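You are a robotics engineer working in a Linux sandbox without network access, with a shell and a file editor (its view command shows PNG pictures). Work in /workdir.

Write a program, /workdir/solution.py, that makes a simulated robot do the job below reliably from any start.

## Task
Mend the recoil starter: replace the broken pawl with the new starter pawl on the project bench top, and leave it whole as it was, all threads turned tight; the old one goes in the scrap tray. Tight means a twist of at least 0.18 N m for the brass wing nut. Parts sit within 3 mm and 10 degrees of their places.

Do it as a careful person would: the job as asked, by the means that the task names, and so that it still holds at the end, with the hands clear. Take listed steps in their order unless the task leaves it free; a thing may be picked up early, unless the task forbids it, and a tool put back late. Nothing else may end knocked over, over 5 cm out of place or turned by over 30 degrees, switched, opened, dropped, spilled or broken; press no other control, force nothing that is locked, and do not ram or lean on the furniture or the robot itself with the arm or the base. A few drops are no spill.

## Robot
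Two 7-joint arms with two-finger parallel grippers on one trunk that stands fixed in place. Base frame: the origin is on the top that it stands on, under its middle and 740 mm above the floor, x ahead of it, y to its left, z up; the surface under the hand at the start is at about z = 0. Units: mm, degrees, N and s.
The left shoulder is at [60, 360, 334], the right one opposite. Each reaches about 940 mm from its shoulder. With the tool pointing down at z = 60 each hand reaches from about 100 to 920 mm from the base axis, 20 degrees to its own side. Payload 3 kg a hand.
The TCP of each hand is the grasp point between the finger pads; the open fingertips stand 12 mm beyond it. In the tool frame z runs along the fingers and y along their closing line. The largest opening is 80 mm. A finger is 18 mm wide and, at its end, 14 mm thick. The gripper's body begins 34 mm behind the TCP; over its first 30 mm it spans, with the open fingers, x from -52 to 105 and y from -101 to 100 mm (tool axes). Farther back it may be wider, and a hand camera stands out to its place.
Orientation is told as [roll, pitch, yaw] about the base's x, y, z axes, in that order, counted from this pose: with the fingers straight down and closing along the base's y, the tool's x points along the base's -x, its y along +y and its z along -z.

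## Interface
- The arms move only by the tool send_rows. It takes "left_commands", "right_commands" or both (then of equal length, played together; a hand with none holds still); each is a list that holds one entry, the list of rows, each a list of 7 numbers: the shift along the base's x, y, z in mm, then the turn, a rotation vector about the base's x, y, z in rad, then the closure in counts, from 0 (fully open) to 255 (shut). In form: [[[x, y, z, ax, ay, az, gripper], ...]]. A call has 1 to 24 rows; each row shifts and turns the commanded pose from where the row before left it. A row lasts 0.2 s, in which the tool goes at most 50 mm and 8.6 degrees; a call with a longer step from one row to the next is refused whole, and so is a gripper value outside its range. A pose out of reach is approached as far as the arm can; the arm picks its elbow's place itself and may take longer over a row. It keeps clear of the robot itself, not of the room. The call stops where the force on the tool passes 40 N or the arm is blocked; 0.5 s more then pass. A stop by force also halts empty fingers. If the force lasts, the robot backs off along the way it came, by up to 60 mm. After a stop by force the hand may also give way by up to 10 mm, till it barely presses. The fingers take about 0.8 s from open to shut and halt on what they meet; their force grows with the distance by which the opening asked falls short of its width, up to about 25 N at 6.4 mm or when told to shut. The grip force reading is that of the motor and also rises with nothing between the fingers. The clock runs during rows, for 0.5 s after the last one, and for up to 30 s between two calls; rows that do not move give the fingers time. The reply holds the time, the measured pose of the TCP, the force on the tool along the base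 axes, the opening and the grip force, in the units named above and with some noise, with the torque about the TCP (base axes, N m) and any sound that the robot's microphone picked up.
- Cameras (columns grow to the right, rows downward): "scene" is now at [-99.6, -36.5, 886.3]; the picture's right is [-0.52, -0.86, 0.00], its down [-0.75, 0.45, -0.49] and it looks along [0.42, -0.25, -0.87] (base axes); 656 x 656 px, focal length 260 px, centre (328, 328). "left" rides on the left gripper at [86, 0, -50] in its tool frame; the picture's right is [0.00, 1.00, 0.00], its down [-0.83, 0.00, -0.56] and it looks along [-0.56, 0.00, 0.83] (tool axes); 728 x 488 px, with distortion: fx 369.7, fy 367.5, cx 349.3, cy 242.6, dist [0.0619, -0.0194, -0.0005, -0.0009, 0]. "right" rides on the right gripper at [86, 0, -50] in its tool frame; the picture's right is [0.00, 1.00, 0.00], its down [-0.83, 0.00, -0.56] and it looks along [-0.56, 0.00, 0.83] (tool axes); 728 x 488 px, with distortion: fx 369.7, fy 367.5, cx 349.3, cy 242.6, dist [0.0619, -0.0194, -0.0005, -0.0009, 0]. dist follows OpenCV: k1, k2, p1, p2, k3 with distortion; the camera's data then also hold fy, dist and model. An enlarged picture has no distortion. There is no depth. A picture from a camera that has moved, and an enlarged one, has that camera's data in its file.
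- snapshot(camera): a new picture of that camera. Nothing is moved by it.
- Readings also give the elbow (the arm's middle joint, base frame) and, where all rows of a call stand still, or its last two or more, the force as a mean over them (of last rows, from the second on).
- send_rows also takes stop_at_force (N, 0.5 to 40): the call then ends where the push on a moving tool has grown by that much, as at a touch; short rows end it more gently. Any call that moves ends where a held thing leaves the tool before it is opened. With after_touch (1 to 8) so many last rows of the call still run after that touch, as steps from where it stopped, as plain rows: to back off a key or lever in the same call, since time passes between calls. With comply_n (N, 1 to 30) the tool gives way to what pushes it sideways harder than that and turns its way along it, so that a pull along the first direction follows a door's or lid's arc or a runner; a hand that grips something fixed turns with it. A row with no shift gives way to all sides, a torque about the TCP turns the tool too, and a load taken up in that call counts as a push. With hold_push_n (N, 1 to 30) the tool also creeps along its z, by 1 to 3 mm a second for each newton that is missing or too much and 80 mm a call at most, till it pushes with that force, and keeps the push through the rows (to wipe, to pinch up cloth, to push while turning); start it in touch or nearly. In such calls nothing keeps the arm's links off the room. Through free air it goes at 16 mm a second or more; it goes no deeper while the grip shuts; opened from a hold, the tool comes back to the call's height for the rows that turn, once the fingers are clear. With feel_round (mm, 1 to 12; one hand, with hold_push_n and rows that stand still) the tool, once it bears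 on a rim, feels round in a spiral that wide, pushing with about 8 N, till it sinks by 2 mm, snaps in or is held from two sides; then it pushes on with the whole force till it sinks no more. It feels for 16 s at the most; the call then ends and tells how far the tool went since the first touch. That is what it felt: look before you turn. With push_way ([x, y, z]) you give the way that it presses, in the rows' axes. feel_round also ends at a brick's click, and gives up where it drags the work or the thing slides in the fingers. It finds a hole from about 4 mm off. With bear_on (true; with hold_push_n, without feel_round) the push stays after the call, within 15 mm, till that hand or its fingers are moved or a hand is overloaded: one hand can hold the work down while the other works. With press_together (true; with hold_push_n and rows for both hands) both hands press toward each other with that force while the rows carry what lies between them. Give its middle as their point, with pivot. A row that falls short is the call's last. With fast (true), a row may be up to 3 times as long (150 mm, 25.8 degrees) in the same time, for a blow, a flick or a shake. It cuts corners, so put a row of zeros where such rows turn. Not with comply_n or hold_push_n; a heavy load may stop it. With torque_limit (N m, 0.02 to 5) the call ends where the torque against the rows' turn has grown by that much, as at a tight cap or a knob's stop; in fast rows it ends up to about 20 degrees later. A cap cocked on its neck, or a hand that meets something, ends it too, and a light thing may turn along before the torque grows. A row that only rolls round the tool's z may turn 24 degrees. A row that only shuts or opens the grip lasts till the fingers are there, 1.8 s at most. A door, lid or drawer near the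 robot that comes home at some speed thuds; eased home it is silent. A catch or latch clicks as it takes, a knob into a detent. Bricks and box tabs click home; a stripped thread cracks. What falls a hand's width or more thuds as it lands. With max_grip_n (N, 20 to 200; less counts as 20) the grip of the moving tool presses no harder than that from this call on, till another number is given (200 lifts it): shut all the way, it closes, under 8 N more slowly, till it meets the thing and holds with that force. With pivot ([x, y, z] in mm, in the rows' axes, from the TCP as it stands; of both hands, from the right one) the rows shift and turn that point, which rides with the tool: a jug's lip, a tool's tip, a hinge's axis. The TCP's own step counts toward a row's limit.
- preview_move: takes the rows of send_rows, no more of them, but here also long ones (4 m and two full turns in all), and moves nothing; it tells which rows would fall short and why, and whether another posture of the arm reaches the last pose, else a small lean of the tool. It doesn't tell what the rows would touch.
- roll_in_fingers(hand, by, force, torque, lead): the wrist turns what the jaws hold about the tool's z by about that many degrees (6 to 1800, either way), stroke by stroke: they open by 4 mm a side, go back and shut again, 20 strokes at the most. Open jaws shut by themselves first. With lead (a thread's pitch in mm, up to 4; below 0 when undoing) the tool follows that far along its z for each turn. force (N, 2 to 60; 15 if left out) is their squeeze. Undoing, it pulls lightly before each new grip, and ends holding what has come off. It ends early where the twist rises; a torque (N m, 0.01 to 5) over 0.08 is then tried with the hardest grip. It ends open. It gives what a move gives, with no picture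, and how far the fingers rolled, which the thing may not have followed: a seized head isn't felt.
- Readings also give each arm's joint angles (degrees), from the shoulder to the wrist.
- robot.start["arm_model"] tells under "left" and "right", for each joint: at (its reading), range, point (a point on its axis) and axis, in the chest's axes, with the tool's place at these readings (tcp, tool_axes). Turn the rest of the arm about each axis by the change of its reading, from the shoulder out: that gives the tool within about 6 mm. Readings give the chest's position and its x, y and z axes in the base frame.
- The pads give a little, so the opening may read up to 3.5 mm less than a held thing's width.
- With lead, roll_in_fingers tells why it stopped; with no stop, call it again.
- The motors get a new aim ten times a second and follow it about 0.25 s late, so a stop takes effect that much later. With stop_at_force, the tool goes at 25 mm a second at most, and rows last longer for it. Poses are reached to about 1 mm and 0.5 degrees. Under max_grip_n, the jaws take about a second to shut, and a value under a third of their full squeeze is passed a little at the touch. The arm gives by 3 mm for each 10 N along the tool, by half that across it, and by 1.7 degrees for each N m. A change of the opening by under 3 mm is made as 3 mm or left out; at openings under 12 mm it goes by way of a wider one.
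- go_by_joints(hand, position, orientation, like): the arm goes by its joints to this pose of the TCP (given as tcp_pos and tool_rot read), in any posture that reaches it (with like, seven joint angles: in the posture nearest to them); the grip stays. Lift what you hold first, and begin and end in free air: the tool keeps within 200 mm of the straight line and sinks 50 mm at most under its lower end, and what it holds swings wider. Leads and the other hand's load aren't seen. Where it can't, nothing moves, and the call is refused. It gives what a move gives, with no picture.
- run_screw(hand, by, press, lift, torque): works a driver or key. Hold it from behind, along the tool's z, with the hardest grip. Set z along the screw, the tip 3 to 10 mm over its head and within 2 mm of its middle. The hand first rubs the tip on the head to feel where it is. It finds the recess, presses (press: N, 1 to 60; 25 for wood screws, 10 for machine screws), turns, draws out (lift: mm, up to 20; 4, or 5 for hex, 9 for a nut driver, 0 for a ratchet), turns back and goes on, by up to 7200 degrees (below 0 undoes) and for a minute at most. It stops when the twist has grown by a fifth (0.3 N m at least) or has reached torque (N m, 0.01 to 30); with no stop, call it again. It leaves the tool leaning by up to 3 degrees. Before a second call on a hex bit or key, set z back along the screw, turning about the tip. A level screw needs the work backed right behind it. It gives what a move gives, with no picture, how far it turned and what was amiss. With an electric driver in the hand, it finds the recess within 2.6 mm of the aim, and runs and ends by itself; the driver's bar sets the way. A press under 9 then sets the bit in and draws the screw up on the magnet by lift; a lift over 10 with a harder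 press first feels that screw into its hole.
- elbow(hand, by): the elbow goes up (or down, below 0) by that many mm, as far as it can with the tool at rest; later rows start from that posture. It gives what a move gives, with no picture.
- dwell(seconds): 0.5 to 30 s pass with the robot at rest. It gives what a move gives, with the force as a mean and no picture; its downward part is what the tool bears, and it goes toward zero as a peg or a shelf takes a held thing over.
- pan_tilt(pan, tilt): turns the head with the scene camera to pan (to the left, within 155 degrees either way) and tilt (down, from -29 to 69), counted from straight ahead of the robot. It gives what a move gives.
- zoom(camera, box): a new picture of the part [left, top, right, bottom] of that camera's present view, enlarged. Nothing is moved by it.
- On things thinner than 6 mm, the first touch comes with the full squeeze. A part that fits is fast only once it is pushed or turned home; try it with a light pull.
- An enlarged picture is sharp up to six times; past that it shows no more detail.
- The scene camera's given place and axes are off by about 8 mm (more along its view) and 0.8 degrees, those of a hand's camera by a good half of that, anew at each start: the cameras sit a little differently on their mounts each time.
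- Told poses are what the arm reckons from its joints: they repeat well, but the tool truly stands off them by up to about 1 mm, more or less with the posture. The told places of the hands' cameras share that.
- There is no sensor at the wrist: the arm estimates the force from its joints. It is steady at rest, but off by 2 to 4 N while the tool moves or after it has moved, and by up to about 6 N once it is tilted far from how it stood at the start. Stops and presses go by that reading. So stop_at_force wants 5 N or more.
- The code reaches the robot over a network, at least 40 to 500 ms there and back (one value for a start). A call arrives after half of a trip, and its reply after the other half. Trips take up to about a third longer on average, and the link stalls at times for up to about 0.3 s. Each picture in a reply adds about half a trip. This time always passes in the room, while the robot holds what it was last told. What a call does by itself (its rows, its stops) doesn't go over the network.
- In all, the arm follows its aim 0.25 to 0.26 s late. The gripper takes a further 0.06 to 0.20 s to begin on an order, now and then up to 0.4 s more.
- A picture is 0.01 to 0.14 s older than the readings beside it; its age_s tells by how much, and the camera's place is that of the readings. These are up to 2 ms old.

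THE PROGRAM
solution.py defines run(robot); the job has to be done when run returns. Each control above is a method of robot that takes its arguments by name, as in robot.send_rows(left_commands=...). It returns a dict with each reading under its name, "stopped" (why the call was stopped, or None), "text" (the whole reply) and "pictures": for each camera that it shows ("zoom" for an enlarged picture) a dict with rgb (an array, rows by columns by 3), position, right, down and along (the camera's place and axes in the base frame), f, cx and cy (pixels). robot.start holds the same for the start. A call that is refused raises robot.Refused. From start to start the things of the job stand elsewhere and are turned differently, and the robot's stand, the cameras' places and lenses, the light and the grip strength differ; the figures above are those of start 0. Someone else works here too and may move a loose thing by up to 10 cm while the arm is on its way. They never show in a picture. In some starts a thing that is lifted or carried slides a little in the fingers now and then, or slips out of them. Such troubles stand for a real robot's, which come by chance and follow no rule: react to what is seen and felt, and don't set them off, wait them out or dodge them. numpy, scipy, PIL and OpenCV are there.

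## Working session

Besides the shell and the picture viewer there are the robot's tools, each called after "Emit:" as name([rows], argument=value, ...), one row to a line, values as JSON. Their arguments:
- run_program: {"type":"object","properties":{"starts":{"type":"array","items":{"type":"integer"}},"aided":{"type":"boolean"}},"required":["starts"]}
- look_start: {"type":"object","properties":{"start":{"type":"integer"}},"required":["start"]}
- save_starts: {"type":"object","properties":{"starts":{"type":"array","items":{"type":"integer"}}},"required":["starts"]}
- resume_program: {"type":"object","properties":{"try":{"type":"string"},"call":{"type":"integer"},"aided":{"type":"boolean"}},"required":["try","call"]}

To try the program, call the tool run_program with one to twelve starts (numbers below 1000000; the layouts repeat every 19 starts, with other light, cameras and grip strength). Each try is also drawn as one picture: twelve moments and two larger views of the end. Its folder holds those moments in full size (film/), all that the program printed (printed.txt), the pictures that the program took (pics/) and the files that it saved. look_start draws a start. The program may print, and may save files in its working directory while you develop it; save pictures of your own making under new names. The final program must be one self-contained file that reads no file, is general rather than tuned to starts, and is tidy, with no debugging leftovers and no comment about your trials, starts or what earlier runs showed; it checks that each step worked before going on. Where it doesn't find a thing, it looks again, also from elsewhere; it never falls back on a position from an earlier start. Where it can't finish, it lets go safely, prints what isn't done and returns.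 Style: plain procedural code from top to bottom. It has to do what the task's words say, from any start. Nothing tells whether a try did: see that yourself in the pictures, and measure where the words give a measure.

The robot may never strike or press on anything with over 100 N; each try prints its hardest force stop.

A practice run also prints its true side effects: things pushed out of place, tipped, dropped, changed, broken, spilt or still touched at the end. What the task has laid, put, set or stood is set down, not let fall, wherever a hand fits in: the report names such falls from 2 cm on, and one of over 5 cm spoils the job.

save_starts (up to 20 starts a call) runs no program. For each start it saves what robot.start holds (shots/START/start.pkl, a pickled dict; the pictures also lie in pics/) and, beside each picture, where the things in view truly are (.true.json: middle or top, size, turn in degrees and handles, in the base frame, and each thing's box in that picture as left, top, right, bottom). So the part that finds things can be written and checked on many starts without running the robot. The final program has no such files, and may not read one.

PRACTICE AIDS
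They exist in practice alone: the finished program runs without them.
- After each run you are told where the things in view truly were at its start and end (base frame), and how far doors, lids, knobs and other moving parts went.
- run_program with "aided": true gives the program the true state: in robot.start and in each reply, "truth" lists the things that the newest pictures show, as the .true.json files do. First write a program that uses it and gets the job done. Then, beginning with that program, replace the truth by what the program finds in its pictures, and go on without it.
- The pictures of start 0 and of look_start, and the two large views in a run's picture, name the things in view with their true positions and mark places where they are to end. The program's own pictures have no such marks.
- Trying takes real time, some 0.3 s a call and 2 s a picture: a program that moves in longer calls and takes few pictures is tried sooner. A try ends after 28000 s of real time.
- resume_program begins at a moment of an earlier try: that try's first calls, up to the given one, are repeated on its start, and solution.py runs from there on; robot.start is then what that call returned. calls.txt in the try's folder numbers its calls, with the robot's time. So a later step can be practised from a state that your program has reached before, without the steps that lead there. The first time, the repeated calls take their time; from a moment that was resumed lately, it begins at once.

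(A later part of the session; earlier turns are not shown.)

```bash
cd /workdir && cat src/70_nut.py src/80_job.py dev/dbg.py dev/vlib.py
```

```text
# ---------------------------------------------------------------- turning the wing nut

STROKE = (-165.0, 15.0)
TIGHT = 0.45


def see_nut(job):
    """Note the starter's place, and the height and turn of the nut on its stud."""
    for _ in range(3):
        view = see_starter(job)
        if view:
            view = behind(view, starter_shape(job, "wing nut"), job["starter"])
            guess = job["starter"] @ job["on"]["wing nut"]
            trials = [pose_at(*guess[:3, 3], yaw_of(pose)) for _, pose in candidates(view, NUT, guess, 1, 90)]
            score, pose = max((refine([view], NUT, pose, (0.15, 0.15, 2, 10)) for pose in [guess] + trials),
                              key=lambda match: match[0])
            if score > 0.4:
                pose = np.linalg.inv(job["starter"]) @ pose
                job["on"]["wing nut"] = pose_at(0, 0, pose[2, 3], yaw_of(pose))
                return pose[2, 3]
        travel(job, "left", pose_at(*job["starter"][:2, 3], 125, hand_yaw(job, "left") / 2))
    raise Unfinished("the wing nut can't be seen on its stud")


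def grip_nut(job, way):
    """Swing the open fingers round the nut to the start of a stroke and shut them on its hub.
    Returns the degrees that the stroke can go: anticlockwise for way 1, clockwise for -1."""
    first, last = STROKE[::way]
    for _ in range(4):
        nut = job["starter"] @ job["on"]["wing nut"]
        goal = pose_at(*(nut @ PARTS["wing nut"]["grasp"])[:3, 3], nearest_angle(yaw_of(nut), first + 70 * way, 180))
        if np.linalg.norm((hand_pose(job, "left") - goal)[:3, 3]) > 4:
            move(job, "left", raised(goal, 25))
            move(job, "left", goal, step=3, stop_at_force=8)
        else:
            move(job, "left", goal)
        if (np.linalg.norm((hand_pose(job, "left") - goal)[:3, 3]) < 2.5
                and abs(grip(job, "left", 0) - PARTS["wing nut"]["across"]) < 2):
            job["held"]["left"] = "wing nut", np.linalg.inv(hand_pose(job, "left")) @ nut
            return last - hand_yaw(job, "left")
        grip(job, "left", PARTS["wing nut"]["opening"])
        travel(job, "left", raised(goal, 35))
        see_nut(job)
    raise Unfinished("the wing nut can't be gripped")


def turn_nut(job, degrees, **options):
    """Turn the gripped nut, the hand following its thread."""
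    count = int(abs(degrees) / 20) + 1
    row = np.array([0, 0, PITCH * degrees / 360, 0, 0, np.radians(degrees)]) / count
    return send(job, "left", [row] * count, **options)


def release_nut(job):
    """Open the fingers and see where the nut has got to; returns its height."""
    nut = np.linalg.inv(job["starter"]) @ hand_pose(job, "left") @ job["held"]["left"][1]
    job["on"]["wing nut"] = pose_at(0, 0, np.clip(nut[2, 3], NUT_Z, THREAD_Z), yaw_of(nut))
    job["held"]["left"] = None
    send(job, "left", [STILL] * 3, PARTS["wing nut"]["opening"])
    return see_nut(job)


def approach_nut(job):
    grip(job, "left", PARTS["wing nut"]["opening"])
    hover_over(job, lambda starter: pose_at(*starter[:2, 3], 135, np.clip(hand_yaw(job, "left"), *STROKE)))
    set_elbow(job, "left")
    return see_nut(job)


def unscrew_nut(job):
    height = approach_nut(job)
    for _ in range(24):
        stroke = grip_nut(job, 1)
        turn_nut(job, stroke)
        if height + PITCH * stroke / 360 > THREAD_Z - 0.3 and lift_off(job, "wing nut"):
            del job["on"]["wing nut"]
            set_down(job, "left", (*free_spot(job), 0), -60)
            return
        height = release_nut(job)
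    raise Unfinished("the wing nut won't come off")


def wind_till_tight(job, stroke):
    """Turn in small steps till the twist has risen well over the reading of a nut that turns freely."""
    twists = job["twists"]
    for _ in range(int(-stroke / 6)):
        turn_nut(job, -6)
        twists.append(job["now"]["left_torque"][2])
        if len(twists) > 1 and np.mean(twists[-2:]) - np.clip(np.percentile(twists, 30), -0.2, 0.2) > TIGHT:
            return True
    return False


def screw_nut_down(job):
    height = approach_nut(job)
    for _ in range(24):
        stroke = grip_nut(job, -1)
        if height > NUT_Z + 1.4:
            turn_nut(job, stroke, torque_limit=0.8)
            height = release_nut(job)
            continue
        tight = wind_till_tight(job, stroke)
        twist = np.mean(job["twists"][-2:])
        height = release_nut(job)
        twist -= job["now"]["left_torque"][2]
        if tight and twist > 0.3 and height < NUT_Z + 0.8:
            print(f"The wing nut is tight, at about {twist:.2f} N m.")
            return
    raise Unfinished("the wing nut isn't tight")
# ---------------------------------------------------------------- the job

RIGHT_REST = pose_at(430, -620, 350)
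LEFT_REST = [pose_at(250, 0, 300, -60), pose_at(230, 180, 500, -45)]


def begin(job):
    """Move the right hand aside, and find the starter and the new pawl."""
    move(job, "right", RIGHT_REST)
    move(job, "left", pose_at(350, -120, hand_pose(job, "left")[2, 3]))
    survey_starter(job)
    calibrate_on_starter(job)
    job["at"]["new pawl"] = pose_at(230, -100, 12)
    seek(job, "left", "new pawl")
    job["board"] = job["at"]["new pawl"]


def open_starter(job):
    unscrew_nut(job)
    take_off(job, "guide plate")


def swap_pawl(job):
    """See which of the two pawls is the broken one, take it out and put the new one in its seat."""
    hover_over(job, lambda starter: pose_at(*starter[:2, 3], 122, nearest_angle(yaw_of(starter) + 90, -80, 180)))
    view = behind(look(job, "left", carry_points(job["starter"], [0, 0, 55]), 36), SPINDLE, job["starter"])
    leads = [refine([view], STUMP, job["starter"] @ seat, (0.5, 0.5, 0.3, 2))[0]
             - refine([view], PAWL, job["starter"] @ seat, (0.5, 0.5, 0.3, 2))[0] for seat in SEATS]
    seat = SEATS[np.argmax(leads)]
    job["on"].update({"broken pawl": seat, "sound pawl": SEATS[np.argmin(leads)]})
    take_off(job, "broken pawl")
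    put_on(job, "new pawl", seat, -60)


def close_starter(job):
    put_on(job, "guide plate", pose_at(0, 0, PLATE_Z), -60)
    put_on(job, "wing nut", pose_at(0, 0, THREAD_Z), -30)
    screw_nut_down(job)
    move(job, "left", raised(hand_pose(job, "left"), 50))


def find_tray(job):
    for lookout in LOOKOUTS["right"]:
        travel(job, "right", pose_at(*lookout))
        view = look(job, "right")
        score, pose = locate(view, TRAY, pose_at(*carry_points(view["hand"], [90, 0, 0])[:2], 0), 170, 90, (8, 8, 4, 5))
        if score > SURE:
            return pose
    raise Unfinished("the scrap tray can't be found")


def scrap_broken_pawl(job):
    """The left arm makes room, and the right one, which reaches the tray, lays the broken pawl in it."""
    name = "broken pawl"
    travel(job, "left", LEFT_REST[0])
    move(job, "left", LEFT_REST[1])
    tray = find_tray(job)
    views = []
    for dx, dy, z, yaw in (0, 0, 170, 0), (-20, -20, 130, 70), (10, 20, 130, -70):
        travel(job, "right", pose_at(tray[0, 3] + dx, tray[1, 3] + dy, z, yaw))
        views.append(look(job, "right"))
    tray = calibrate(job, "right", views, TRAY, pose_at(*tray[:2, 3], 0, yaw_of(tray)), (10, 7, 5, 3, 2, 1, 1))
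    pick_up(job, "right", name)
    set_down(job, "right", (*tray[:2, 3], 4), 0)
    move(job, "right", raised(hand_pose(job, "right"), 100))


def run(robot):
    job = {"robot": robot, "now": robot.start, "starter": None, "board": None, "twists": [],
           "mount": {"left": MOUNT, "right": MOUNT}, "width": {"left": 80, "right": 80},
           "lens": {hand: make_view(robot.start["pictures"][hand], MOUNT) for hand in ("left", "right")},
           "held": {"left": None, "right": None}, "at": {},
           "on": {"guide plate": pose_at(0, 0, PLATE_Z), "wing nut": pose_at(0, 0, NUT_Z)}}
    steps = [begin, open_starter, swap_pawl, close_starter, scrap_broken_pawl]
    for number, step in enumerate(steps):
        try:
            step(job)
        except Unfinished as reason:
            print(f"Not finished: {reason}.")
            return
    print("Done.")
# ---- development helpers
import pickle, functools
np.set_printoptions(precision=2, suppress=True, linewidth=200)
N = [0, 0, 0]
LOG = open('log.txt', 'w')
def log(*a): print('  ' * N[2] + ' '.join(map(str, a)), file=LOG, flush=True)
def pp(p):
    return '(%.1f %.1f %.1f|%.1f t%.1f)' % (*p[:3, 3], yaw_of(p), np.degrees(np.arccos(np.clip(p[2, 2], -1, 1))))
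def fmt(a):
    if isinstance(a, np.ndarray) and a.shape == (4, 4): return pp(a)
    if isinstance(a, dict): return 'v%s' % a['n'] if 'n' in a else ''
    if isinstance(a, (list, tuple)):
        if a and isinstance(a[0], dict) and 'points' in a[0]: return next((k for k, v in globals().items() if v is a and k.isupper()), 'shape')
        return '[' + ' '.join(fmt(x) for x in a[:6]) + ']'
    if isinstance(a, float): return '%.2f' % a
    if callable(a): return ''
    return str(a)
_look = look
def look(job, hand, at=None, half=0.0):
    v = _look(job, hand, at, half)
    N[0] += 1; v['n'] = N[0]
    cv2.imwrite('v%03d.png' % N[0], v['rgb'][:, :, ::-1])
    pickle.dump(dict(hand=v['hand'], side=hand, mount=job['mount'][hand], lens=v['lens'], dist=v['dist'], width=job['now'][hand + '_width'], truth=job['now'].get('truth'),
                     job={k: job[k] for k in ('starter', 'on', 'at', 'held')}), open('v%03d.pkl' % N[0], 'wb'))
    log('look v%d' % N[0], hand, pp(v['hand']))
    return v
SEEN = {}
_send = send
def send(job, hand, rows, width=None, **o):
    s = _send(job, hand, rows, width, **o); r = job['now']
    extra = r['text'].split('stops so far')[-1].split('\n', 1)[1:]
    log('send#%d' % N[1], hand[0], len(rows), 't', r['clock'], r[hand + '_tcp_pos'], r[hand + '_tool_rot'], 'F', r[hand + '_contact_force'], 'Tz', r[hand + '_torque'][2], 'w', r[hand + '_width'], 'q3', r[hand + '_joint angles'][2], ('!! ' + extra[0].replace('\n', ' / ')[:170]) if extra and extra[0].strip() else '')
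    for t in r.get('truth') or []:
        if 'tilt' not in t or 'centre' not in t or 'yaw' not in t: continue
        key = t['name']; val = (t['centre'], t['yaw'], t['tilt'])
        old = SEEN.setdefault(key, [])
        if not any(np.abs(np.subtract(o[0], val[0])).max() < 2.5 and abs(nearest_angle(o[1] - val[1], 0)) < 3 and abs(o[2] - val[2]) < 3 for o in old[-(2 if key == 'starter pawl' else 1):]):
            old.append(val); log('      TRUTH', key, *val)
    return s
def traced(f, quiet=False):
    @functools.wraps(f)
    def g(*a, **k):
        args = ' '.join(x for x in map(fmt, a) if x)
        if not quiet: log('>', f.__name__, args)
        N[2] += 1
        try: r = f(*a, **k)
        finally: N[2] -= 1
        extra = ''
        if f.__name__ == 'see_held' and r: extra = pp(a[0]['held'][a[1]][1])
        if f.__name__ == 'see_starter': extra = pp(a[0]['starter'])
        if f.__name__ == 'see_nut': extra = pp(a[0]['on']['wing nut'])
        if f.__name__ == 'calibrate': extra = pp(a[0]['mount'][a[1]])
        if quiet or r is not None or extra: log('<', f.__name__, args if quiet else '', '=', fmt(r), extra)
        return r
    return g
for n in 'survey_starter calibrate_on_starter see_starter see_part seek see_held close_on let_go pick_up set_down lift_off take_off put_on see_nut grip_nut release_nut wind_till_tight find_tray set_elbow unscrew_nut screw_nut_down stand_up'.split():
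    if n in globals(): globals()[n] = traced(globals()[n])
for n in 'locate calibrate lower free_spot'.split(): globals()[n] = traced(globals()[n], True)
_refine = refine
def refine(views, shape, pose, *a):
    r = _refine(views, shape, pose, *a)
    if sys._getframe(1).f_back.f_code.co_name != 'locate' and sys._getframe(1).f_code.co_name != 'locate': log('  refine', fmt(views), fmt(shape), pp(pose), '->', '%.2f' % r[0], pp(r[1]))
    return r
import sys
def stage(f):
    @functools.wraps(f)
    def g(job):
        pickle.dump({k: v for k, v in job.items() if k not in ('robot', 'now', 'lens')}, open('state_%s.pkl' % f.__name__, 'wb'))
        log('=====', f.__name__, 'after call', N[1]); return f(job)
    return g
for n in 'begin open_starter swap_pawl close_starter scrap_broken_pawl'.split(): globals()[n] = stage(globals()[n])
class Counting:
    def __init__(self, robot): self._r = robot
    def __getattr__(self, k):
        a = getattr(self._r, k)
        if k in ('start', 'Refused'): return a
        def g(**kw):
            N[1] += 1
            return a(**kw)
        return g
_run = run
def run(robot): _run(Counting(robot))
import glob, pickle, os
src=''.join(open(f).read()+'\n\n' for f in sorted(glob.glob('/workdir/src/*.py')))
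exec(compile(src,'solution','exec'))
np.set_printoptions(precision=2,suppress=True,linewidth=200)
def load(f): return pickle.load(open(f if f.endswith('.pkl') else f+'.pkl','rb'))
def told(pic):
    F=np.eye(4); F[:3,:3]=np.stack([pic['right'],pic['down'],pic['along']],1); F[:3,3]=pic['position']; return F
def draw(view, shape, pose, im=None, col=(0,255,0), k=1):
    im = view['rgb'].copy() if im is None else im
    _,px,_,_=outline_in(view,shape,np.linalg.inv(view['frame'])@pose)
    for u,v in px: cv2.circle(im,(int(round(u*16)),int(round(v*16))),12,col,-1,cv2.LINE_AA,4)
    return im
def save(name, ims, cols=2, w=None):
    ims=list(ims)
    if w: ims=[cv2.resize(i,(w,int(i.shape[0]*w/i.shape[1])),interpolation=cv2.INTER_AREA) for i in ims]
    H=max(i.shape[0] for i in ims); W=max(i.shape[1] for i in ims)
    ims=[np.pad(i,((0,H-i.shape[0]),(0,W-i.shape[1]),(0,0))) for i in ims]
    while len(ims)%cols: ims.append(ims[0]*0)
    cv2.imwrite(name,np.vstack([np.hstack(ims[i:i+cols]) for i in range(0,len(ims),cols)])[:,:,::-1])
def view_of(run, n, mount=None, screens=True):
    d = load(f'runs/{run}/v{n:03d}')
    rgb = cv2.imread(f'runs/{run}/v{n:03d}.png')[:, :, ::-1].copy()
    m = d['mount'] if mount is None else mount
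    fx, fy, cx, cy = d['lens']
    v = make_view(dict(rgb=rgb, f=fx, fy=fy, cx=cx, cy=cy, dist=d['dist']), d['hand'] @ m, placed(fingers_at(d['width']), np.linalg.inv(m)) if screens else [])
    v.update(hand=d['hand'], truth=d['truth'], width=d['width'], n=n, mount=m)
    return v
def pp(p):
    return '(%.2f %.2f %.2f | %.1f tilt %.1f)' % (*p[:3, 3], yaw_of(p), np.degrees(np.arccos(np.clip(p[2, 2], -1, 1))))
def fit_ring(V, P, R, z, scr=(), reach=(1.0,.6,.4,.3), xy=False):
    sh=[ring(R,0,max(.4,R/25))]
    def terms(y):
        o=[]
        for v,p in zip(V,P):
            C=np.linalg.inv(v['frame'])@p
            o.append((dict(v,screens=v['screens']+placed(scr,C)),sh,C@pose_at(y[2],y[3],y[1])@np.diag([y[0]/R,y[0]/R,1,1])))
        return o
    return fit_edges(terms,[R,z,0,0],[1,1]+[1 if xy else 1e-3]*2,reach)
def tri(obs):
    A=np.zeros((3,3)); b=np.zeros(3); rays=[]
    for v,P,(u,w) in obs:
        F=np.linalg.inv(P)@v['frame']; fx,fy,cx,cy=v['lens']
        d=F[:3,:3]@[(u-cx)/fx,(w-cy)/fy,1]; d/=np.linalg.norm(d); M=np.eye(3)-np.outer(d,d); A+=M; b+=M@F[:3,3]; rays.append((M,F[:3,3]))
    x=np.linalg.solve(A,b); return x,max(np.linalg.norm(M@(x-o)) for M,o in rays)
def onz(v,P,u,w,z):
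    F=np.linalg.inv(P)@v['frame']; fx,fy,cx,cy=v['lens']
    d=F[:3,:3]@[(u-cx)/fx,(w-cy)/fy,1]; return F[:3,3]+d*(z-F[2,3])/d[2]
def fit_box(V, P, b, scr=(), reach=(3,2,1.5,1,.6), spread=3, top_only=False):
    b=np.array(b,float); sh=[box(*b,2)]
    if top_only: sh=[line([(b[0],b[2],b[5]),(b[1],b[2],b[5]),(b[1],b[3],b[5]),(b[0],b[3],b[5])],2,True)]
    def A(y):
        M=np.eye(4)
        for i in range(3):
            s=(y[2*i+1]-y[2*i])/(b[2*i+1]-b[2*i]); M[i,i]=s; M[i,3]=y[2*i]-s*b[2*i]
        return M
    def terms(y):
        o=[]
        for v,p in zip(V,P):
            C=np.linalg.inv(v['frame'])@p
            o.append((dict(v,screens=v['screens']+placed(scr,C)),sh,C@A(y)))
        return o
    return fit_edges(terms,b,[spread]*6,reach)
def old_view(run,name,mount):
    p=load(f'runs/{run}/{name}'); H=pose_at(*p['tcp']); H[:3,:3]=Rotation.from_euler('xyz',p['rot'],degrees=True).as_matrix()
    v=make_view(p,H@mount,placed(fingers_at(p['width']),np.linalg.inv(mount))); v.update(hand=H,truth=p['truth'],width=p['width']); return v
```

```bash
cd /workdir && sed -n '300,2000p' runs/018_start0/log.txt | sed 's/ !! left_tcp_pos.*//' | grep -v 'locate\|refine\|see_starter\|look v' | cut -c1-220 | head -220; ls runs/018_start0 | grep -v '^v[0-9]'; cat runs/018_start0/printed.txt | tail -30
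```

```text
  < free_spot  = [ 290 -100] 
  > set_down left [290 -100 0] -60
    send#89 l 20 t 214.3 [289.8, -99.2, 48.9] [0.4, 0.0, -59.5] F [1.2, -1.5, 2.3] Tz -0.07 w 17.1 q3 50.0 !! stopped in row 20 (left hand): the arm was blocked; the commanded pose is now the measured one
          TRUTH brass wing nut [290.0, -100.0, 43.0] -59.0 1
    send#90 l 3 t 215.7 [289.8, -98.8, 78.7] [0.3, 0.1, -59.3] F [-1.0, -1.2, 0.8] Tz -0.1 w 17.1 q3 54.5 
          TRUTH brass wing nut [290.0, -99.0, 73.0] -59.0 1
    > set_elbow left
    send#92 l 5 t 219.6 [290.3, -99.5, 25.9] [-0.1, 0.1, -59.8] F [1.5, -1.4, 2.5] Tz -0.14 w 17.1 q3 16.5 
          TRUTH brass wing nut [290.0, -100.0, 20.0] -60.0 0
    > see_held left
    < see_held  = True (-0.0 0.1 -14.5|0.4 t0.3)
    send#94 l 2 t 221.3 [289.7, -99.8, 21.2] [0.2, -0.4, -60.3] F [-0.2, -1.3, 3.2] Tz -0.19 w 17.1 q3 15.6 
          TRUTH brass wing nut [290.0, -100.0, 15.0] -60.0 0
      send#95 l 7 t 223.7 [289.8, -99.5, 15.0] [0.2, -0.3, -60.3] F [1.3, 0.0, 2.3] Tz -0.01 w 17.1 q3 15.0 !! stopped in row 7 (left hand): the force on the tool changed by as much as was asked; the commanded pose now l
            TRUTH brass wing nut [290.0, -100.0, 9.0] -60.0 0
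      send#96 l 2 t 225.2 [289.8, -99.5, 15.0] [0.2, -0.4, -60.3] F [0.7, 0.5, 2.4] Tz 0.0 w 17.1 q3 15.0 !! stopped in row 2 (left hand): the force on the tool changed by as much as was asked; the commanded pose now lie
      send#97 l 2 t 226.7 [289.8, -99.5, 15.0] [0.2, -0.4, -60.3] F [0.4, 0.3, 2.3] Tz -0.01 w 17.1 q3 15.0 !! stopped in row 2 (left hand): the force on the tool changed by as much as was asked; the commanded pose now l
    < lower left 12.52 = 2.48 
    > let_go left
      send#98 l 1 t 228.1 [289.8, -99.5, 14.9] [0.2, -0.3, -60.3] F [0.5, -0.1, 1.6] Tz -0.01 w 48.1 q3 15.0 
      send#99 l 3 t 229.6 [289.3, -99.7, 45.2] [0.2, -0.4, -60.3] F [-0.7, -0.4, 1.2] Tz -0.09 w 48.1 q3 18.0 
  < set_down  = True 
> take_off guide plate
  send#100 l 1 t 231.0 [289.2, -99.8, 45.1] [0.2, -0.3, -60.3] F [-1.0, -0.5, 1.2] Tz -0.09 w 80.0 q3 18.0 
  send#101 l 13 t 235.0 [257.7, -299.4, 124.6] [-0.3, -0.2, -59.8] F [-0.2, -0.8, 2.8] Tz -0.08 w 80.0 q3 41.3 
  > close_on left guide plate (256.9 -299.4 62.3|-20.6 t0.0) (256.9 -299.4 77.3|-60.0 t0.0)
    send#103 l 3 t 237.1 [256.7, -299.5, 89.4] [0.1, 0.2, -60.3] F [1.0, -4.0, 1.0] Tz -0.15 w 80.0 q3 39.0 
      send#104 l 10 t 239.9 [256.6, -299.4, 77.1] [0.1, 0.2, -60.2] F [0.2, -0.6, 3.5] Tz -0.06 w 80.0 q3 38.2 
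    < lower left 77.31 = -0.21 
    send#105 l 1 t 241.8 [256.7, -299.3, 77.0] [0.1, 0.2, -60.2] F [0.4, -0.5, 3.7] Tz -0.06 w 56.8 q3 38.2 
  < close_on  = True 
  > lift_off guide plate
    send#106 l 21 t 246.8 [256.8, -299.0, 97.5] [0.1, 0.2, -60.2] F [-0.4, -2.2, 0.4] Tz -0.09 w 56.8 q3 39.2 
          TRUTH guide plate [257.0, -299.0, 88.0] -21.0 0
  < lift_off  = True 
  < free_spot  = [320 -40] 
  > set_down left [320 -40 0] -60
    send#107 l 17 t 251.1 [319.7, -39.5, 26.2] [0.1, 0.0, -59.9] F [1.2, -3.4, 0.9] Tz -0.04 w 55.7 q3 35.4 
          TRUTH guide plate [320.0, -40.0, 17.0] -15.0 0
    > see_held left
    < see_held  = True (0.4 -0.1 -15.7|39.6 t0.3)
    send#109 l 2 t 252.8 [319.4, -39.8, 21.6] [0.1, 0.0, -59.9] F [1.5, -1.9, 2.8] Tz -0.07 w 55.7 q3 34.6 
          TRUTH guide plate [320.0, -40.0, 12.0] -15.0 0
      send#110 l 7 t 255.1 [319.6, -39.9, 15.4] [0.0, 0.0, -59.9] F [0.8, 0.5, 4.8] Tz -0.06 w 55.7 q3 33.5 
            TRUTH guide plate [320.0, -40.0, 6.0] -15.0 0
    < lower left 13.68 = 1.72 
    > let_go left
      send#111 l 1 t 256.2 [319.7, -39.8, 14.1] [0.0, 0.0, -59.9] F [-0.8, 0.1, 2.5] Tz -0.11 w 79.8 q3 33.4 
      send#112 l 3 t 257.7 [319.2, -39.6, 44.1] [0.0, 0.0, -59.9] F [2.1, -1.2, -0.5] Tz -0.11 w 79.8 q3 38.4 
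  < set_down  = True 
===== swap_pawl after call 112
send#113 l 17 t 262.1 [257.4, -299.9, 121.8] [0.1, 0.2, -110.6] F [1.2, 0.0, 3.0] Tz -0.01 w 79.8 q3 49.5 
> take_off broken pawl
  send#116 l 1 t 264.8 [257.5, -299.9, 121.8] [0.1, 0.2, -110.6] F [1.0, 0.0, 3.1] Tz -0.01 w 35.7 q3 49.5 
  send#117 l 15 t 268.7 [283.7, -314.2, 115.4] [-0.3, -0.3, -20.8] F [0.0, -0.7, 0.8] Tz -0.11 w 35.7 q3 35.7 
  > close_on left broken pawl (286.2 -310.6 48.7|-20.5 t0.0) (284.8 -314.4 67.0|-20.5 t0.0)
    send#119 l 3 t 270.8 [285.7, -314.7, 79.0] [0.2, 0.1, -20.4] F [-1.5, -2.0, 4.4] Tz -0.09 w 35.7 q3 33.6 
    send#120 l 7 t 273.0 [284.6, -314.4, 79.2] [0.2, 0.1, -20.4] F [-0.1, -1.3, 2.1] Tz -0.04 w 35.7 q3 33.5 
      send#121 l 10 t 275.8 [284.3, -313.9, 67.0] [0.2, 0.1, -20.4] F [-1.0, -1.5, 2.1] Tz -0.05 w 35.7 q3 32.9 
    < lower left 66.97 = 0.03 
    send#122 l 1 t 277.1 [284.3, -313.8, 66.9] [0.2, 0.1, -20.4] F [-1.2, -1.3, 2.1] Tz -0.05 w 22.0 q3 32.9 
  < close_on  = True 
  > lift_off broken pawl
    send#123 l 15 t 280.9 [284.4, -314.5, 80.7] [0.2, 0.1, -20.4] F [0.4, -1.5, 1.8] Tz -0.03 w 22.0 q3 33.4 
          TRUTH broken pawl [285.0, -314.0, 68.0] -21.0 0
  < lift_off  = True 
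  < free_spot  = [250 -10] 
  > set_down left [250 -10 0] -60
    send#124 l 17 t 285.1 [246.8, -10.4, 30.3] [-0.4, -0.3, -60.0] F [0.3, -1.2, 3.3] Tz 0.0 w 21.5 q3 35.2 
          TRUTH broken pawl [248.0, -13.0, 18.0] -74.0 1
    > see_held left
    < see_held  = True (4.7 4.4 -18.6|-12.0 t2.2)
    send#126 l 2 t 286.9 [243.9, -7.6, 24.2] [0.0, 0.0, -59.9] F [1.1, -3.5, 3.8] Tz -0.01 w 21.5 q3 33.6 
          TRUTH broken pawl [245.0, -10.0, 12.0] -74.0 1
      send#127 l 6 t 289.1 [243.6, -8.6, 18.0] [0.0, 0.0, -60.0] F [1.2, -4.0, 3.0] Tz -0.06 w 21.5 q3 32.0 !! stopped in row 6 (left hand): the force on the tool changed by as much as was asked; the commanded pose now l
            TRUTH broken pawl [245.0, -11.0, 6.0] -74.0 0
      send#128 l 2 t 290.4 [243.8, -8.7, 17.9] [0.0, -0.1, -60.0] F [1.1, -3.4, 6.1] Tz -0.06 w 21.5 q3 32.0 
    < lower left 16.57 = 1.33 
    > let_go left
      send#129 l 1 t 291.8 [244.0, -8.4, 16.7] [0.0, -0.1, -60.0] F [0.3, -3.0, 3.2] Tz -0.02 w 35.4 q3 31.7 
      send#130 l 3 t 293.1 [244.5, -7.6, 46.0] [0.0, -0.1, -60.0] F [0.3, -1.7, 0.6] Tz -0.05 w 35.4 q3 39.0 
  < set_down  = True 
> put_on new pawl (31.0 0.0 49.0|0.0 t0.0) -60
  > pick_up left new pawl
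    send#131 l 8 t 295.6 [167.5, -100.3, 62.8] [0.2, 0.4, -32.8] F [0.7, -1.1, 0.5] Tz -0.04 w 43.5 q3 39.0 
    > see_part left new pawl
    < see_part  = True 
    > close_on left new pawl (169.3 -101.8 12.1|-43.4 t0.0) (167.7 -100.3 27.1|-31.7 t0.0)
      send#133 l 2 t 297.4 [168.1, -100.3, 38.9] [-0.3, -0.1, -31.4] F [-0.7, -0.2, 3.2] Tz -0.06 w 43.5 q3 33.6 
        send#134 l 10 t 300.2 [168.0, -100.8, 27.2] [-0.3, -0.1, -31.4] F [0.8, -3.8, 4.6] Tz -0.08 w 43.5 q3 31.4 
      < lower left 27.12 = 0.08 
      send#135 l 1 t 301.6 [168.0, -100.8, 27.1] [-0.3, -0.1, -31.4] F [0.8, -3.6, 4.5] Tz -0.08 w 30.7 q3 31.4 
    < close_on  = True 
    send#136 l 2 t 302.8 [168.0, -100.7, 41.9] [-0.3, -0.1, -31.4] F [0.2, -1.4, 1.6] Tz -0.06 w 30.7 q3 34.0 
          TRUTH starter pawl [169.0, -102.0, 32.0] -44.0 0
    > see_held left
    < see_held  = True (2.3 -0.2 -15.7|-11.7 t1.1)
  send#138 l 15 t 307.1 [283.5, -310.0, 104.7] [0.0, 0.0, -9.0] F [-0.1, -3.2, 2.7] Tz -0.04 w 30.7 q3 31.9 
        TRUTH starter pawl [285.0, -311.0, 95.0] -22.0 0
  send#140 l 2 t 309.0 [284.2, -310.3, 78.9] [0.2, 0.2, -8.6] F [-0.2, -0.3, 1.6] Tz -0.08 w 30.7 q3 30.6 
        TRUTH starter pawl [228.0, -289.0, 55.0] 159.0 0
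        TRUTH starter pawl [286.0, -311.0, 69.0] -22.0 1
  > see_held left
  < see_held  = True (2.5 -0.1 -15.8|-11.5 t1.3)
  send#142 l 6 t 311.6 [283.7, -310.4, 78.6] [0.0, -0.2, -8.9] F [-0.8, -1.7, 3.8] Tz -0.06 w 30.7 q3 31.6 
    send#143 l 12 t 314.1 [284.3, -310.4, 72.4] [0.0, -0.2, -8.9] F [1.5, -0.5, 3.2] Tz -0.19 w 30.7 q3 31.2 !! stopped in row 8 (left hand): the force on the tool changed by as much as was asked; the commanded pose now 
          TRUTH starter pawl [286.0, -311.0, 63.0] -22.0 0
    send#144 l 8 t 316.5 [284.1, -310.2, 64.3] [-0.1, -0.3, -8.9] F [4.2, -3.0, 5.1] Tz 0.02 w 30.7 q3 30.7 
          TRUTH starter pawl [228.0, -289.0, 55.0] 159.0 0
          TRUTH starter pawl [286.0, -311.0, 55.0] -22.0 0
  < lower left 63.13 = 1.17 
  > let_go left
    send#145 l 1 t 317.7 [283.1, -310.0, 63.0] [-0.1, -0.2, -8.9] F [1.5, -2.1, 1.5] Tz -0.1 w 43.8 q3 30.7 
    send#146 l 3 t 319.1 [283.6, -310.0, 92.9] [-0.1, -0.2, -8.9] F [0.1, -1.0, 0.9] Tz -0.18 w 43.8 q3 31.8 
===== close_starter after call 146
> put_on guide plate (0.0 0.0 62.0|0.0 t0.0) -60
  > pick_up left guide plate
    send#147 l 17 t 323.4 [320.0, -40.2, 49.7] [0.1, 0.0, -59.9] F [1.2, -3.8, 2.0] Tz 0.04 w 79.8 q3 38.3 
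    > see_part left guide plate
    < see_part  = True 
    > close_on left guide plate (321.1 -40.1 -0.6|-20.3 t0.3) (321.0 -40.0 14.4|-60.0 t0.0)
      send#149 l 2 t 325.1 [321.0, -39.5, 26.2] [0.2, 0.0, -59.9] F [0.5, -2.7, 2.2] Tz -0.1 w 79.8 q3 35.1 
        send#150 l 10 t 327.9 [320.8, -40.2, 14.6] [0.2, 0.0, -59.9] F [0.9, -1.6, 1.0] Tz 0.02 w 79.8 q3 33.1 
      < lower left 14.39 = 0.21 
      send#151 l 1 t 329.6 [320.9, -40.1, 14.6] [0.2, 0.0, -60.4] F [0.9, -3.2, 0.2] Tz -0.01 w 56.0 q3 33.1 
    < close_on  = True 
    send#152 l 2 t 330.9 [320.7, -39.8, 28.9] [0.2, 0.0, -60.4] F [0.5, -1.8, 0.9] Tz -0.12 w 56.0 q3 35.5 
          TRUTH guide plate [320.0, -40.0, 20.0] -15.0 0
    > see_held left
    < see_held  = True (-0.0 -0.1 -15.0|40.1 t0.3)
  send#154 l 17 t 335.6 [256.5, -300.4, 105.1] [-0.2, 0.1, -59.8] F [1.1, -0.6, 3.3] Tz -0.06 w 56.0 q3 40.4 
        TRUTH guide plate [256.0, -300.0, 96.0] -14.0 0
  send#156 l 2 t 337.4 [257.4, -299.2, 98.2] [-0.2, 0.1, -59.8] F [1.5, -0.5, 1.6] Tz 0.02 w 56.0 q3 40.0 
        TRUTH guide plate [257.0, -299.0, 89.0] -14.0 0
  > see_held left
  < see_held  = True (-0.0 -0.1 -15.0|40.1 t0.3)
  send#158 l 6 t 340.0 [257.4, -299.2, 96.1] [0.0, -0.3, -60.3] F [1.6, -0.6, 1.5] Tz -0.07 w 56.0 q3 39.7 
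  send#159 l 6 t 342.0 [257.1, -300.0, 96.2] [0.3, 0.3, -59.8] F [1.5, -2.2, 2.7] Tz -0.07 w 56.0 q3 39.6 
  send#160 l 6 t 344.0 [257.2, -299.8, 96.0] [-0.2, 0.1, -59.8] F [-0.1, -3.6, 0.4] Tz -0.02 w 56.0 q3 39.7 
    send#161 l 16 t 348.1 [257.3, -300.0, 76.5] [-0.1, 0.1, -59.8] F [0.2, -2.3, 4.4] Tz -0.08 w 56.0 q3 39.3 
          TRUTH guide plate [257.0, -300.0, 68.0] -14.0 0
  < lower left 75.55 = 0.95 
  > let_go left
    send#162 l 1 t 349.7 [257.1, -299.3, 75.2] [-0.1, 0.1, -60.3] F [0.2, -1.4, 3.1] Tz -0.08 w 80.0 q3 39.3 
    send#163 l 3 t 351.1 [257.0, -299.8, 105.5] [-0.1, 0.1, -60.3] F [0.9, -1.9, 0.8] Tz -0.14 w 80.0 q3 40.8 
> put_on wing nut (0.0 0.0 81.5|0.0 t0.0) -30
  > pick_up left wing nut
    send#164 l 13 t 354.6 [289.9, -99.7, 50.6] [-0.2, -0.1, -59.9] F [0.8, -1.6, 2.9] Tz 0.01 w 47.8 q3 38.9 
    > see_part left wing nut
    < see_part  = True 
    > close_on left wing nut (289.6 -99.9 0.6|-59.1 t0.4) (289.6 -99.8 16.1|-59.1 t0.0)
      send#166 l 2 t 356.3 [289.3, -99.6, 28.7] [0.3, 0.2, -58.9] F [1.2, -1.4, 3.1] Tz -0.04 w 47.8 q3 36.2 
        send#167 l 10 t 359.1 [289.4, -99.9, 15.5] [0.3, 0.1, -58.9] F [0.1, 0.3, 3.2] Tz -0.07 w 47.8 q3 34.3 
      < lower left 16.08 = -0.58 
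      send#168 l 1 t 360.6 [289.5, -99.8, 15.4] [0.3, 0.1, -58.9] F [0.3, 0.3, 3.4] Tz -0.07 w 17.1 q3 34.3 
    < close_on  = True 
    send#169 l 2 t 361.8 [289.4, -99.7, 29.8] [0.3, 0.0, -58.8] F [1.0, -1.7, 1.3] Tz -0.12 w 17.1 q3 36.0 
          TRUTH brass wing nut [290.0, -100.0, 24.0] -60.0 0
    > see_held left
    < see_held  = True (-0.1 -0.2 -14.9|-1.9 t0.6)
  send#171 l 14 t 366.2 [257.7, -300.0, 113.3] [-0.1, 0.0, -18.8] F [0.1, -1.5, 2.1] Tz -0.08 w 17.1 q3 41.8 
        TRUTH brass wing nut [258.0, -300.0, 107.0] -20.0 0
  send#173 l 2 t 368.0 [257.1, -299.7, 106.5] [0.0, 0.0, -18.8] F [1.5, -0.1, 3.1] Tz -0.01 w 17.1 q3 41.3 
        TRUTH brass wing nut [257.0, -300.0, 100.0] -20.0 0
  > see_held left
  < see_held  = True (-0.0 -0.1 -14.9|-0.2 t0.3)
  send#175 l 6 t 370.6 [257.3, -299.2, 105.6] [0.0, 0.0, -19.8] F [1.6, -0.9, 2.4] Tz -0.12 w 17.1 q3 41.3 
  send#176 l 6 t 372.6 [257.6, -299.3, 104.6] [0.0, 0.0, -20.8] F [1.2, -2.6, 2.7] Tz -0.06 w 17.1 q3 41.3 
  send#177 l 7 t 374.8 [257.5, -299.8, 105.1] [0.0, 0.0, -20.3] F [2.2, -1.1, -0.2] Tz -0.02 w 17.1 q3 41.1 
  send#178 l 6 t 376.8 [257.2, -299.4, 105.1] [0.0, 0.0, -20.3] F [-0.1, 0.0, 1.2] Tz 0.01 w 17.1 q3 41.0 
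    send#179 l 8 t 379.3 [256.6, -299.5, 96.2] [0.1, 0.0, -20.3] F [0.6, -3.1, 3.0] Tz -0.05 w 17.1 q3 40.4 !! stopped in row 8 (left hand): the force on the tool changed by as much as was asked; the commanded pose now l
          TRUTH brass wing nut [257.0, -300.0, 90.0] -22.0 0
  < lower left 95.00 = 1.20 
  > let_go left
    send#180 l 1 t 380.7 [256.6, -299.5, 96.1] [0.0, 0.0, -20.3] F [0.8, -3.3, 2.7] Tz -0.07 w 48.1 q3 40.4 
    send#181 l 3 t 382.2 [257.1, -299.5, 126.6] [0.0, -0.1, -20.3] F [-0.2, 0.4, 1.3] Tz -0.12 w 48.1 q3 43.7 
> screw_nut_down 
  send#182 l 1 t 383.3 [257.0, -299.5, 126.5] [0.0, 0.0, -20.3] F [-0.1, 0.4, 1.6] Tz -0.12 w 48.1 q3 43.7 
  send#183 l 4 t 384.9 [256.9, -299.3, 134.6] [0.1, 0.0, -20.3] F [0.7, -1.4, 0.9] Tz -0.03 w 48.1 q3 45.8 
  > set_elbow left
  > see_nut 
  < see_nut  = 81.13 (0.0 0.0 81.1|-0.7 t0.0)
  > grip_nut -1
    send#187 l 2 t 387.8 [256.4, -300.2, 122.3] [0.1, 0.0, -21.1] F [-0.4, -2.0, 1.0] Tz -0.18 w 48.1 q3 45.0 
    send#188 l 10 t 390.6 [257.9, -299.2, 95.6] [0.1, 0.0, -21.1] F [3.0, -2.3, 3.6] Tz -0.07 w 48.1 q3 43.2 
    send#189 l 1 t 392.1 [257.7, -299.5, 95.8] [0.0, 0.0, -21.1] F [1.9, -3.6, 3.2] Tz -0.07 w 17.1 q3 43.2 
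  < grip_nut  = -143.90 
  send#190 l 8 t 395.9 [256.6, -298.4, 95.6] [-0.1, 0.2, -159.4] F [4.5, -2.5, 2.5] Tz -0.12 w 17.1 q3 59.8 !! stopped in row 8 (left hand): the arm was blocked; the commanded pose is now the measured one
        TRUTH brass wing nut [257.0, -298.0, 90.0] -160.0 0
  > release_nut 
    send#191 l 3 t 398.0 [256.7, -298.5, 95.6] [-0.1, 0.2, -150.6] F [1.9, -3.6, 4.0] Tz -0.03 w 48.1 q3 58.7 
          TRUTH brass wing nut [257.0, -298.0, 90.0] -152.0 0
    > see_nut 
    < see_nut  = 80.69 (0.0 0.0 80.7|-129.5 t0.0)
  < release_nut  = 80.69 
  > grip_nut -1
    send#193 l 24 t 404.4 [255.9, -298.7, 95.0] [0.1, 0.0, 28.6] F [-0.9, -1.7, 1.7] Tz -0.1 w 48.1 q3 30.8 
    send#194 l 1 t 405.8 [256.1, -298.8, 95.1] [0.0, 0.0, 28.5] F [-1.0, -1.9, 1.3] Tz -0.1 w 17.1 q3 30.8 
  < grip_nut  = -193.50 
  send#195 l 10 t 408.6 [258.9, -298.0, 94.2] [0.1, 0.1, -165.3] F [3.3, 0.1, 3.1] Tz -0.01 w 17.1 q3 56.5 
        TRUTH brass wing nut [257.0, -298.0, 89.0] 15.0 0
  > release_nut 
    send#196 l 3 t 410.5 [256.0, -298.7, 94.2] [0.1, 0.1, -164.8] F [0.2, -2.2, 2.5] Tz -0.18 w 48.1 q3 56.4 
    > see_nut 
    < see_nut  = 80.05 (0.0 0.0 80.0|35.8 t0.0)
  < release_nut  = 80.05 
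  > grip_nut -1
    send#198 l 24 t 416.9 [258.5, -298.6, 94.0] [0.0, -0.1, 14.8] F [1.8, -2.4, 0.9] Tz -0.03 w 48.1 q3 33.0 
    send#199 l 1 t 418.3 [258.5, -298.0, 93.9] [0.1, -0.1, 14.7] F [1.5, 0.4, 1.1] Tz -0.01 w 17.1 q3 33.0 
  < grip_nut  = -179.70 
  send#200 l 9 t 420.9 [256.5, -298.2, 93.3] [-0.1, -0.5, -165.4] F [-4.3, 0.3, 2.4] Tz -0.15 w 17.1 q3 57.7 
        TRUTH brass wing nut [257.0, -298.0, 89.0] -165.0 0
  > release_nut 
    send#201 l 3 t 423.1 [256.5, -298.1, 93.2] [0.0, -0.5, -165.6] F [0.6, -3.8, 2.2] Tz -0.14 w 48.1 q3 57.6 
    > see_nut 
    < see_nut  = 79.40 (0.0 0.0 79.4|-144.4 t0.0)
  < release_nut  = 79.40 
  > grip_nut -1
    send#203 l 24 t 429.5 [258.0, -299.2, 96.0] [0.0, 0.0, 15.0] F [0.4, -1.0, 2.3] Tz -0.09 w 48.1 q3 32.1 
    send#204 l 1 t 430.9 [257.8, -298.2, 95.6] [0.1, 0.0, 14.9] F [-1.7, 0.9, 2.6] Tz -0.18 w 17.1 q3 32.1 
calls.txt
film
film.png
log.txt
pics
printed.txt
solution.py
state_begin.pkl
state_close_starter.pkl
state_open_starter.pkl
state_swap_pawl.pkl
Not finished: the wing nut can't be seen on its stud.
```

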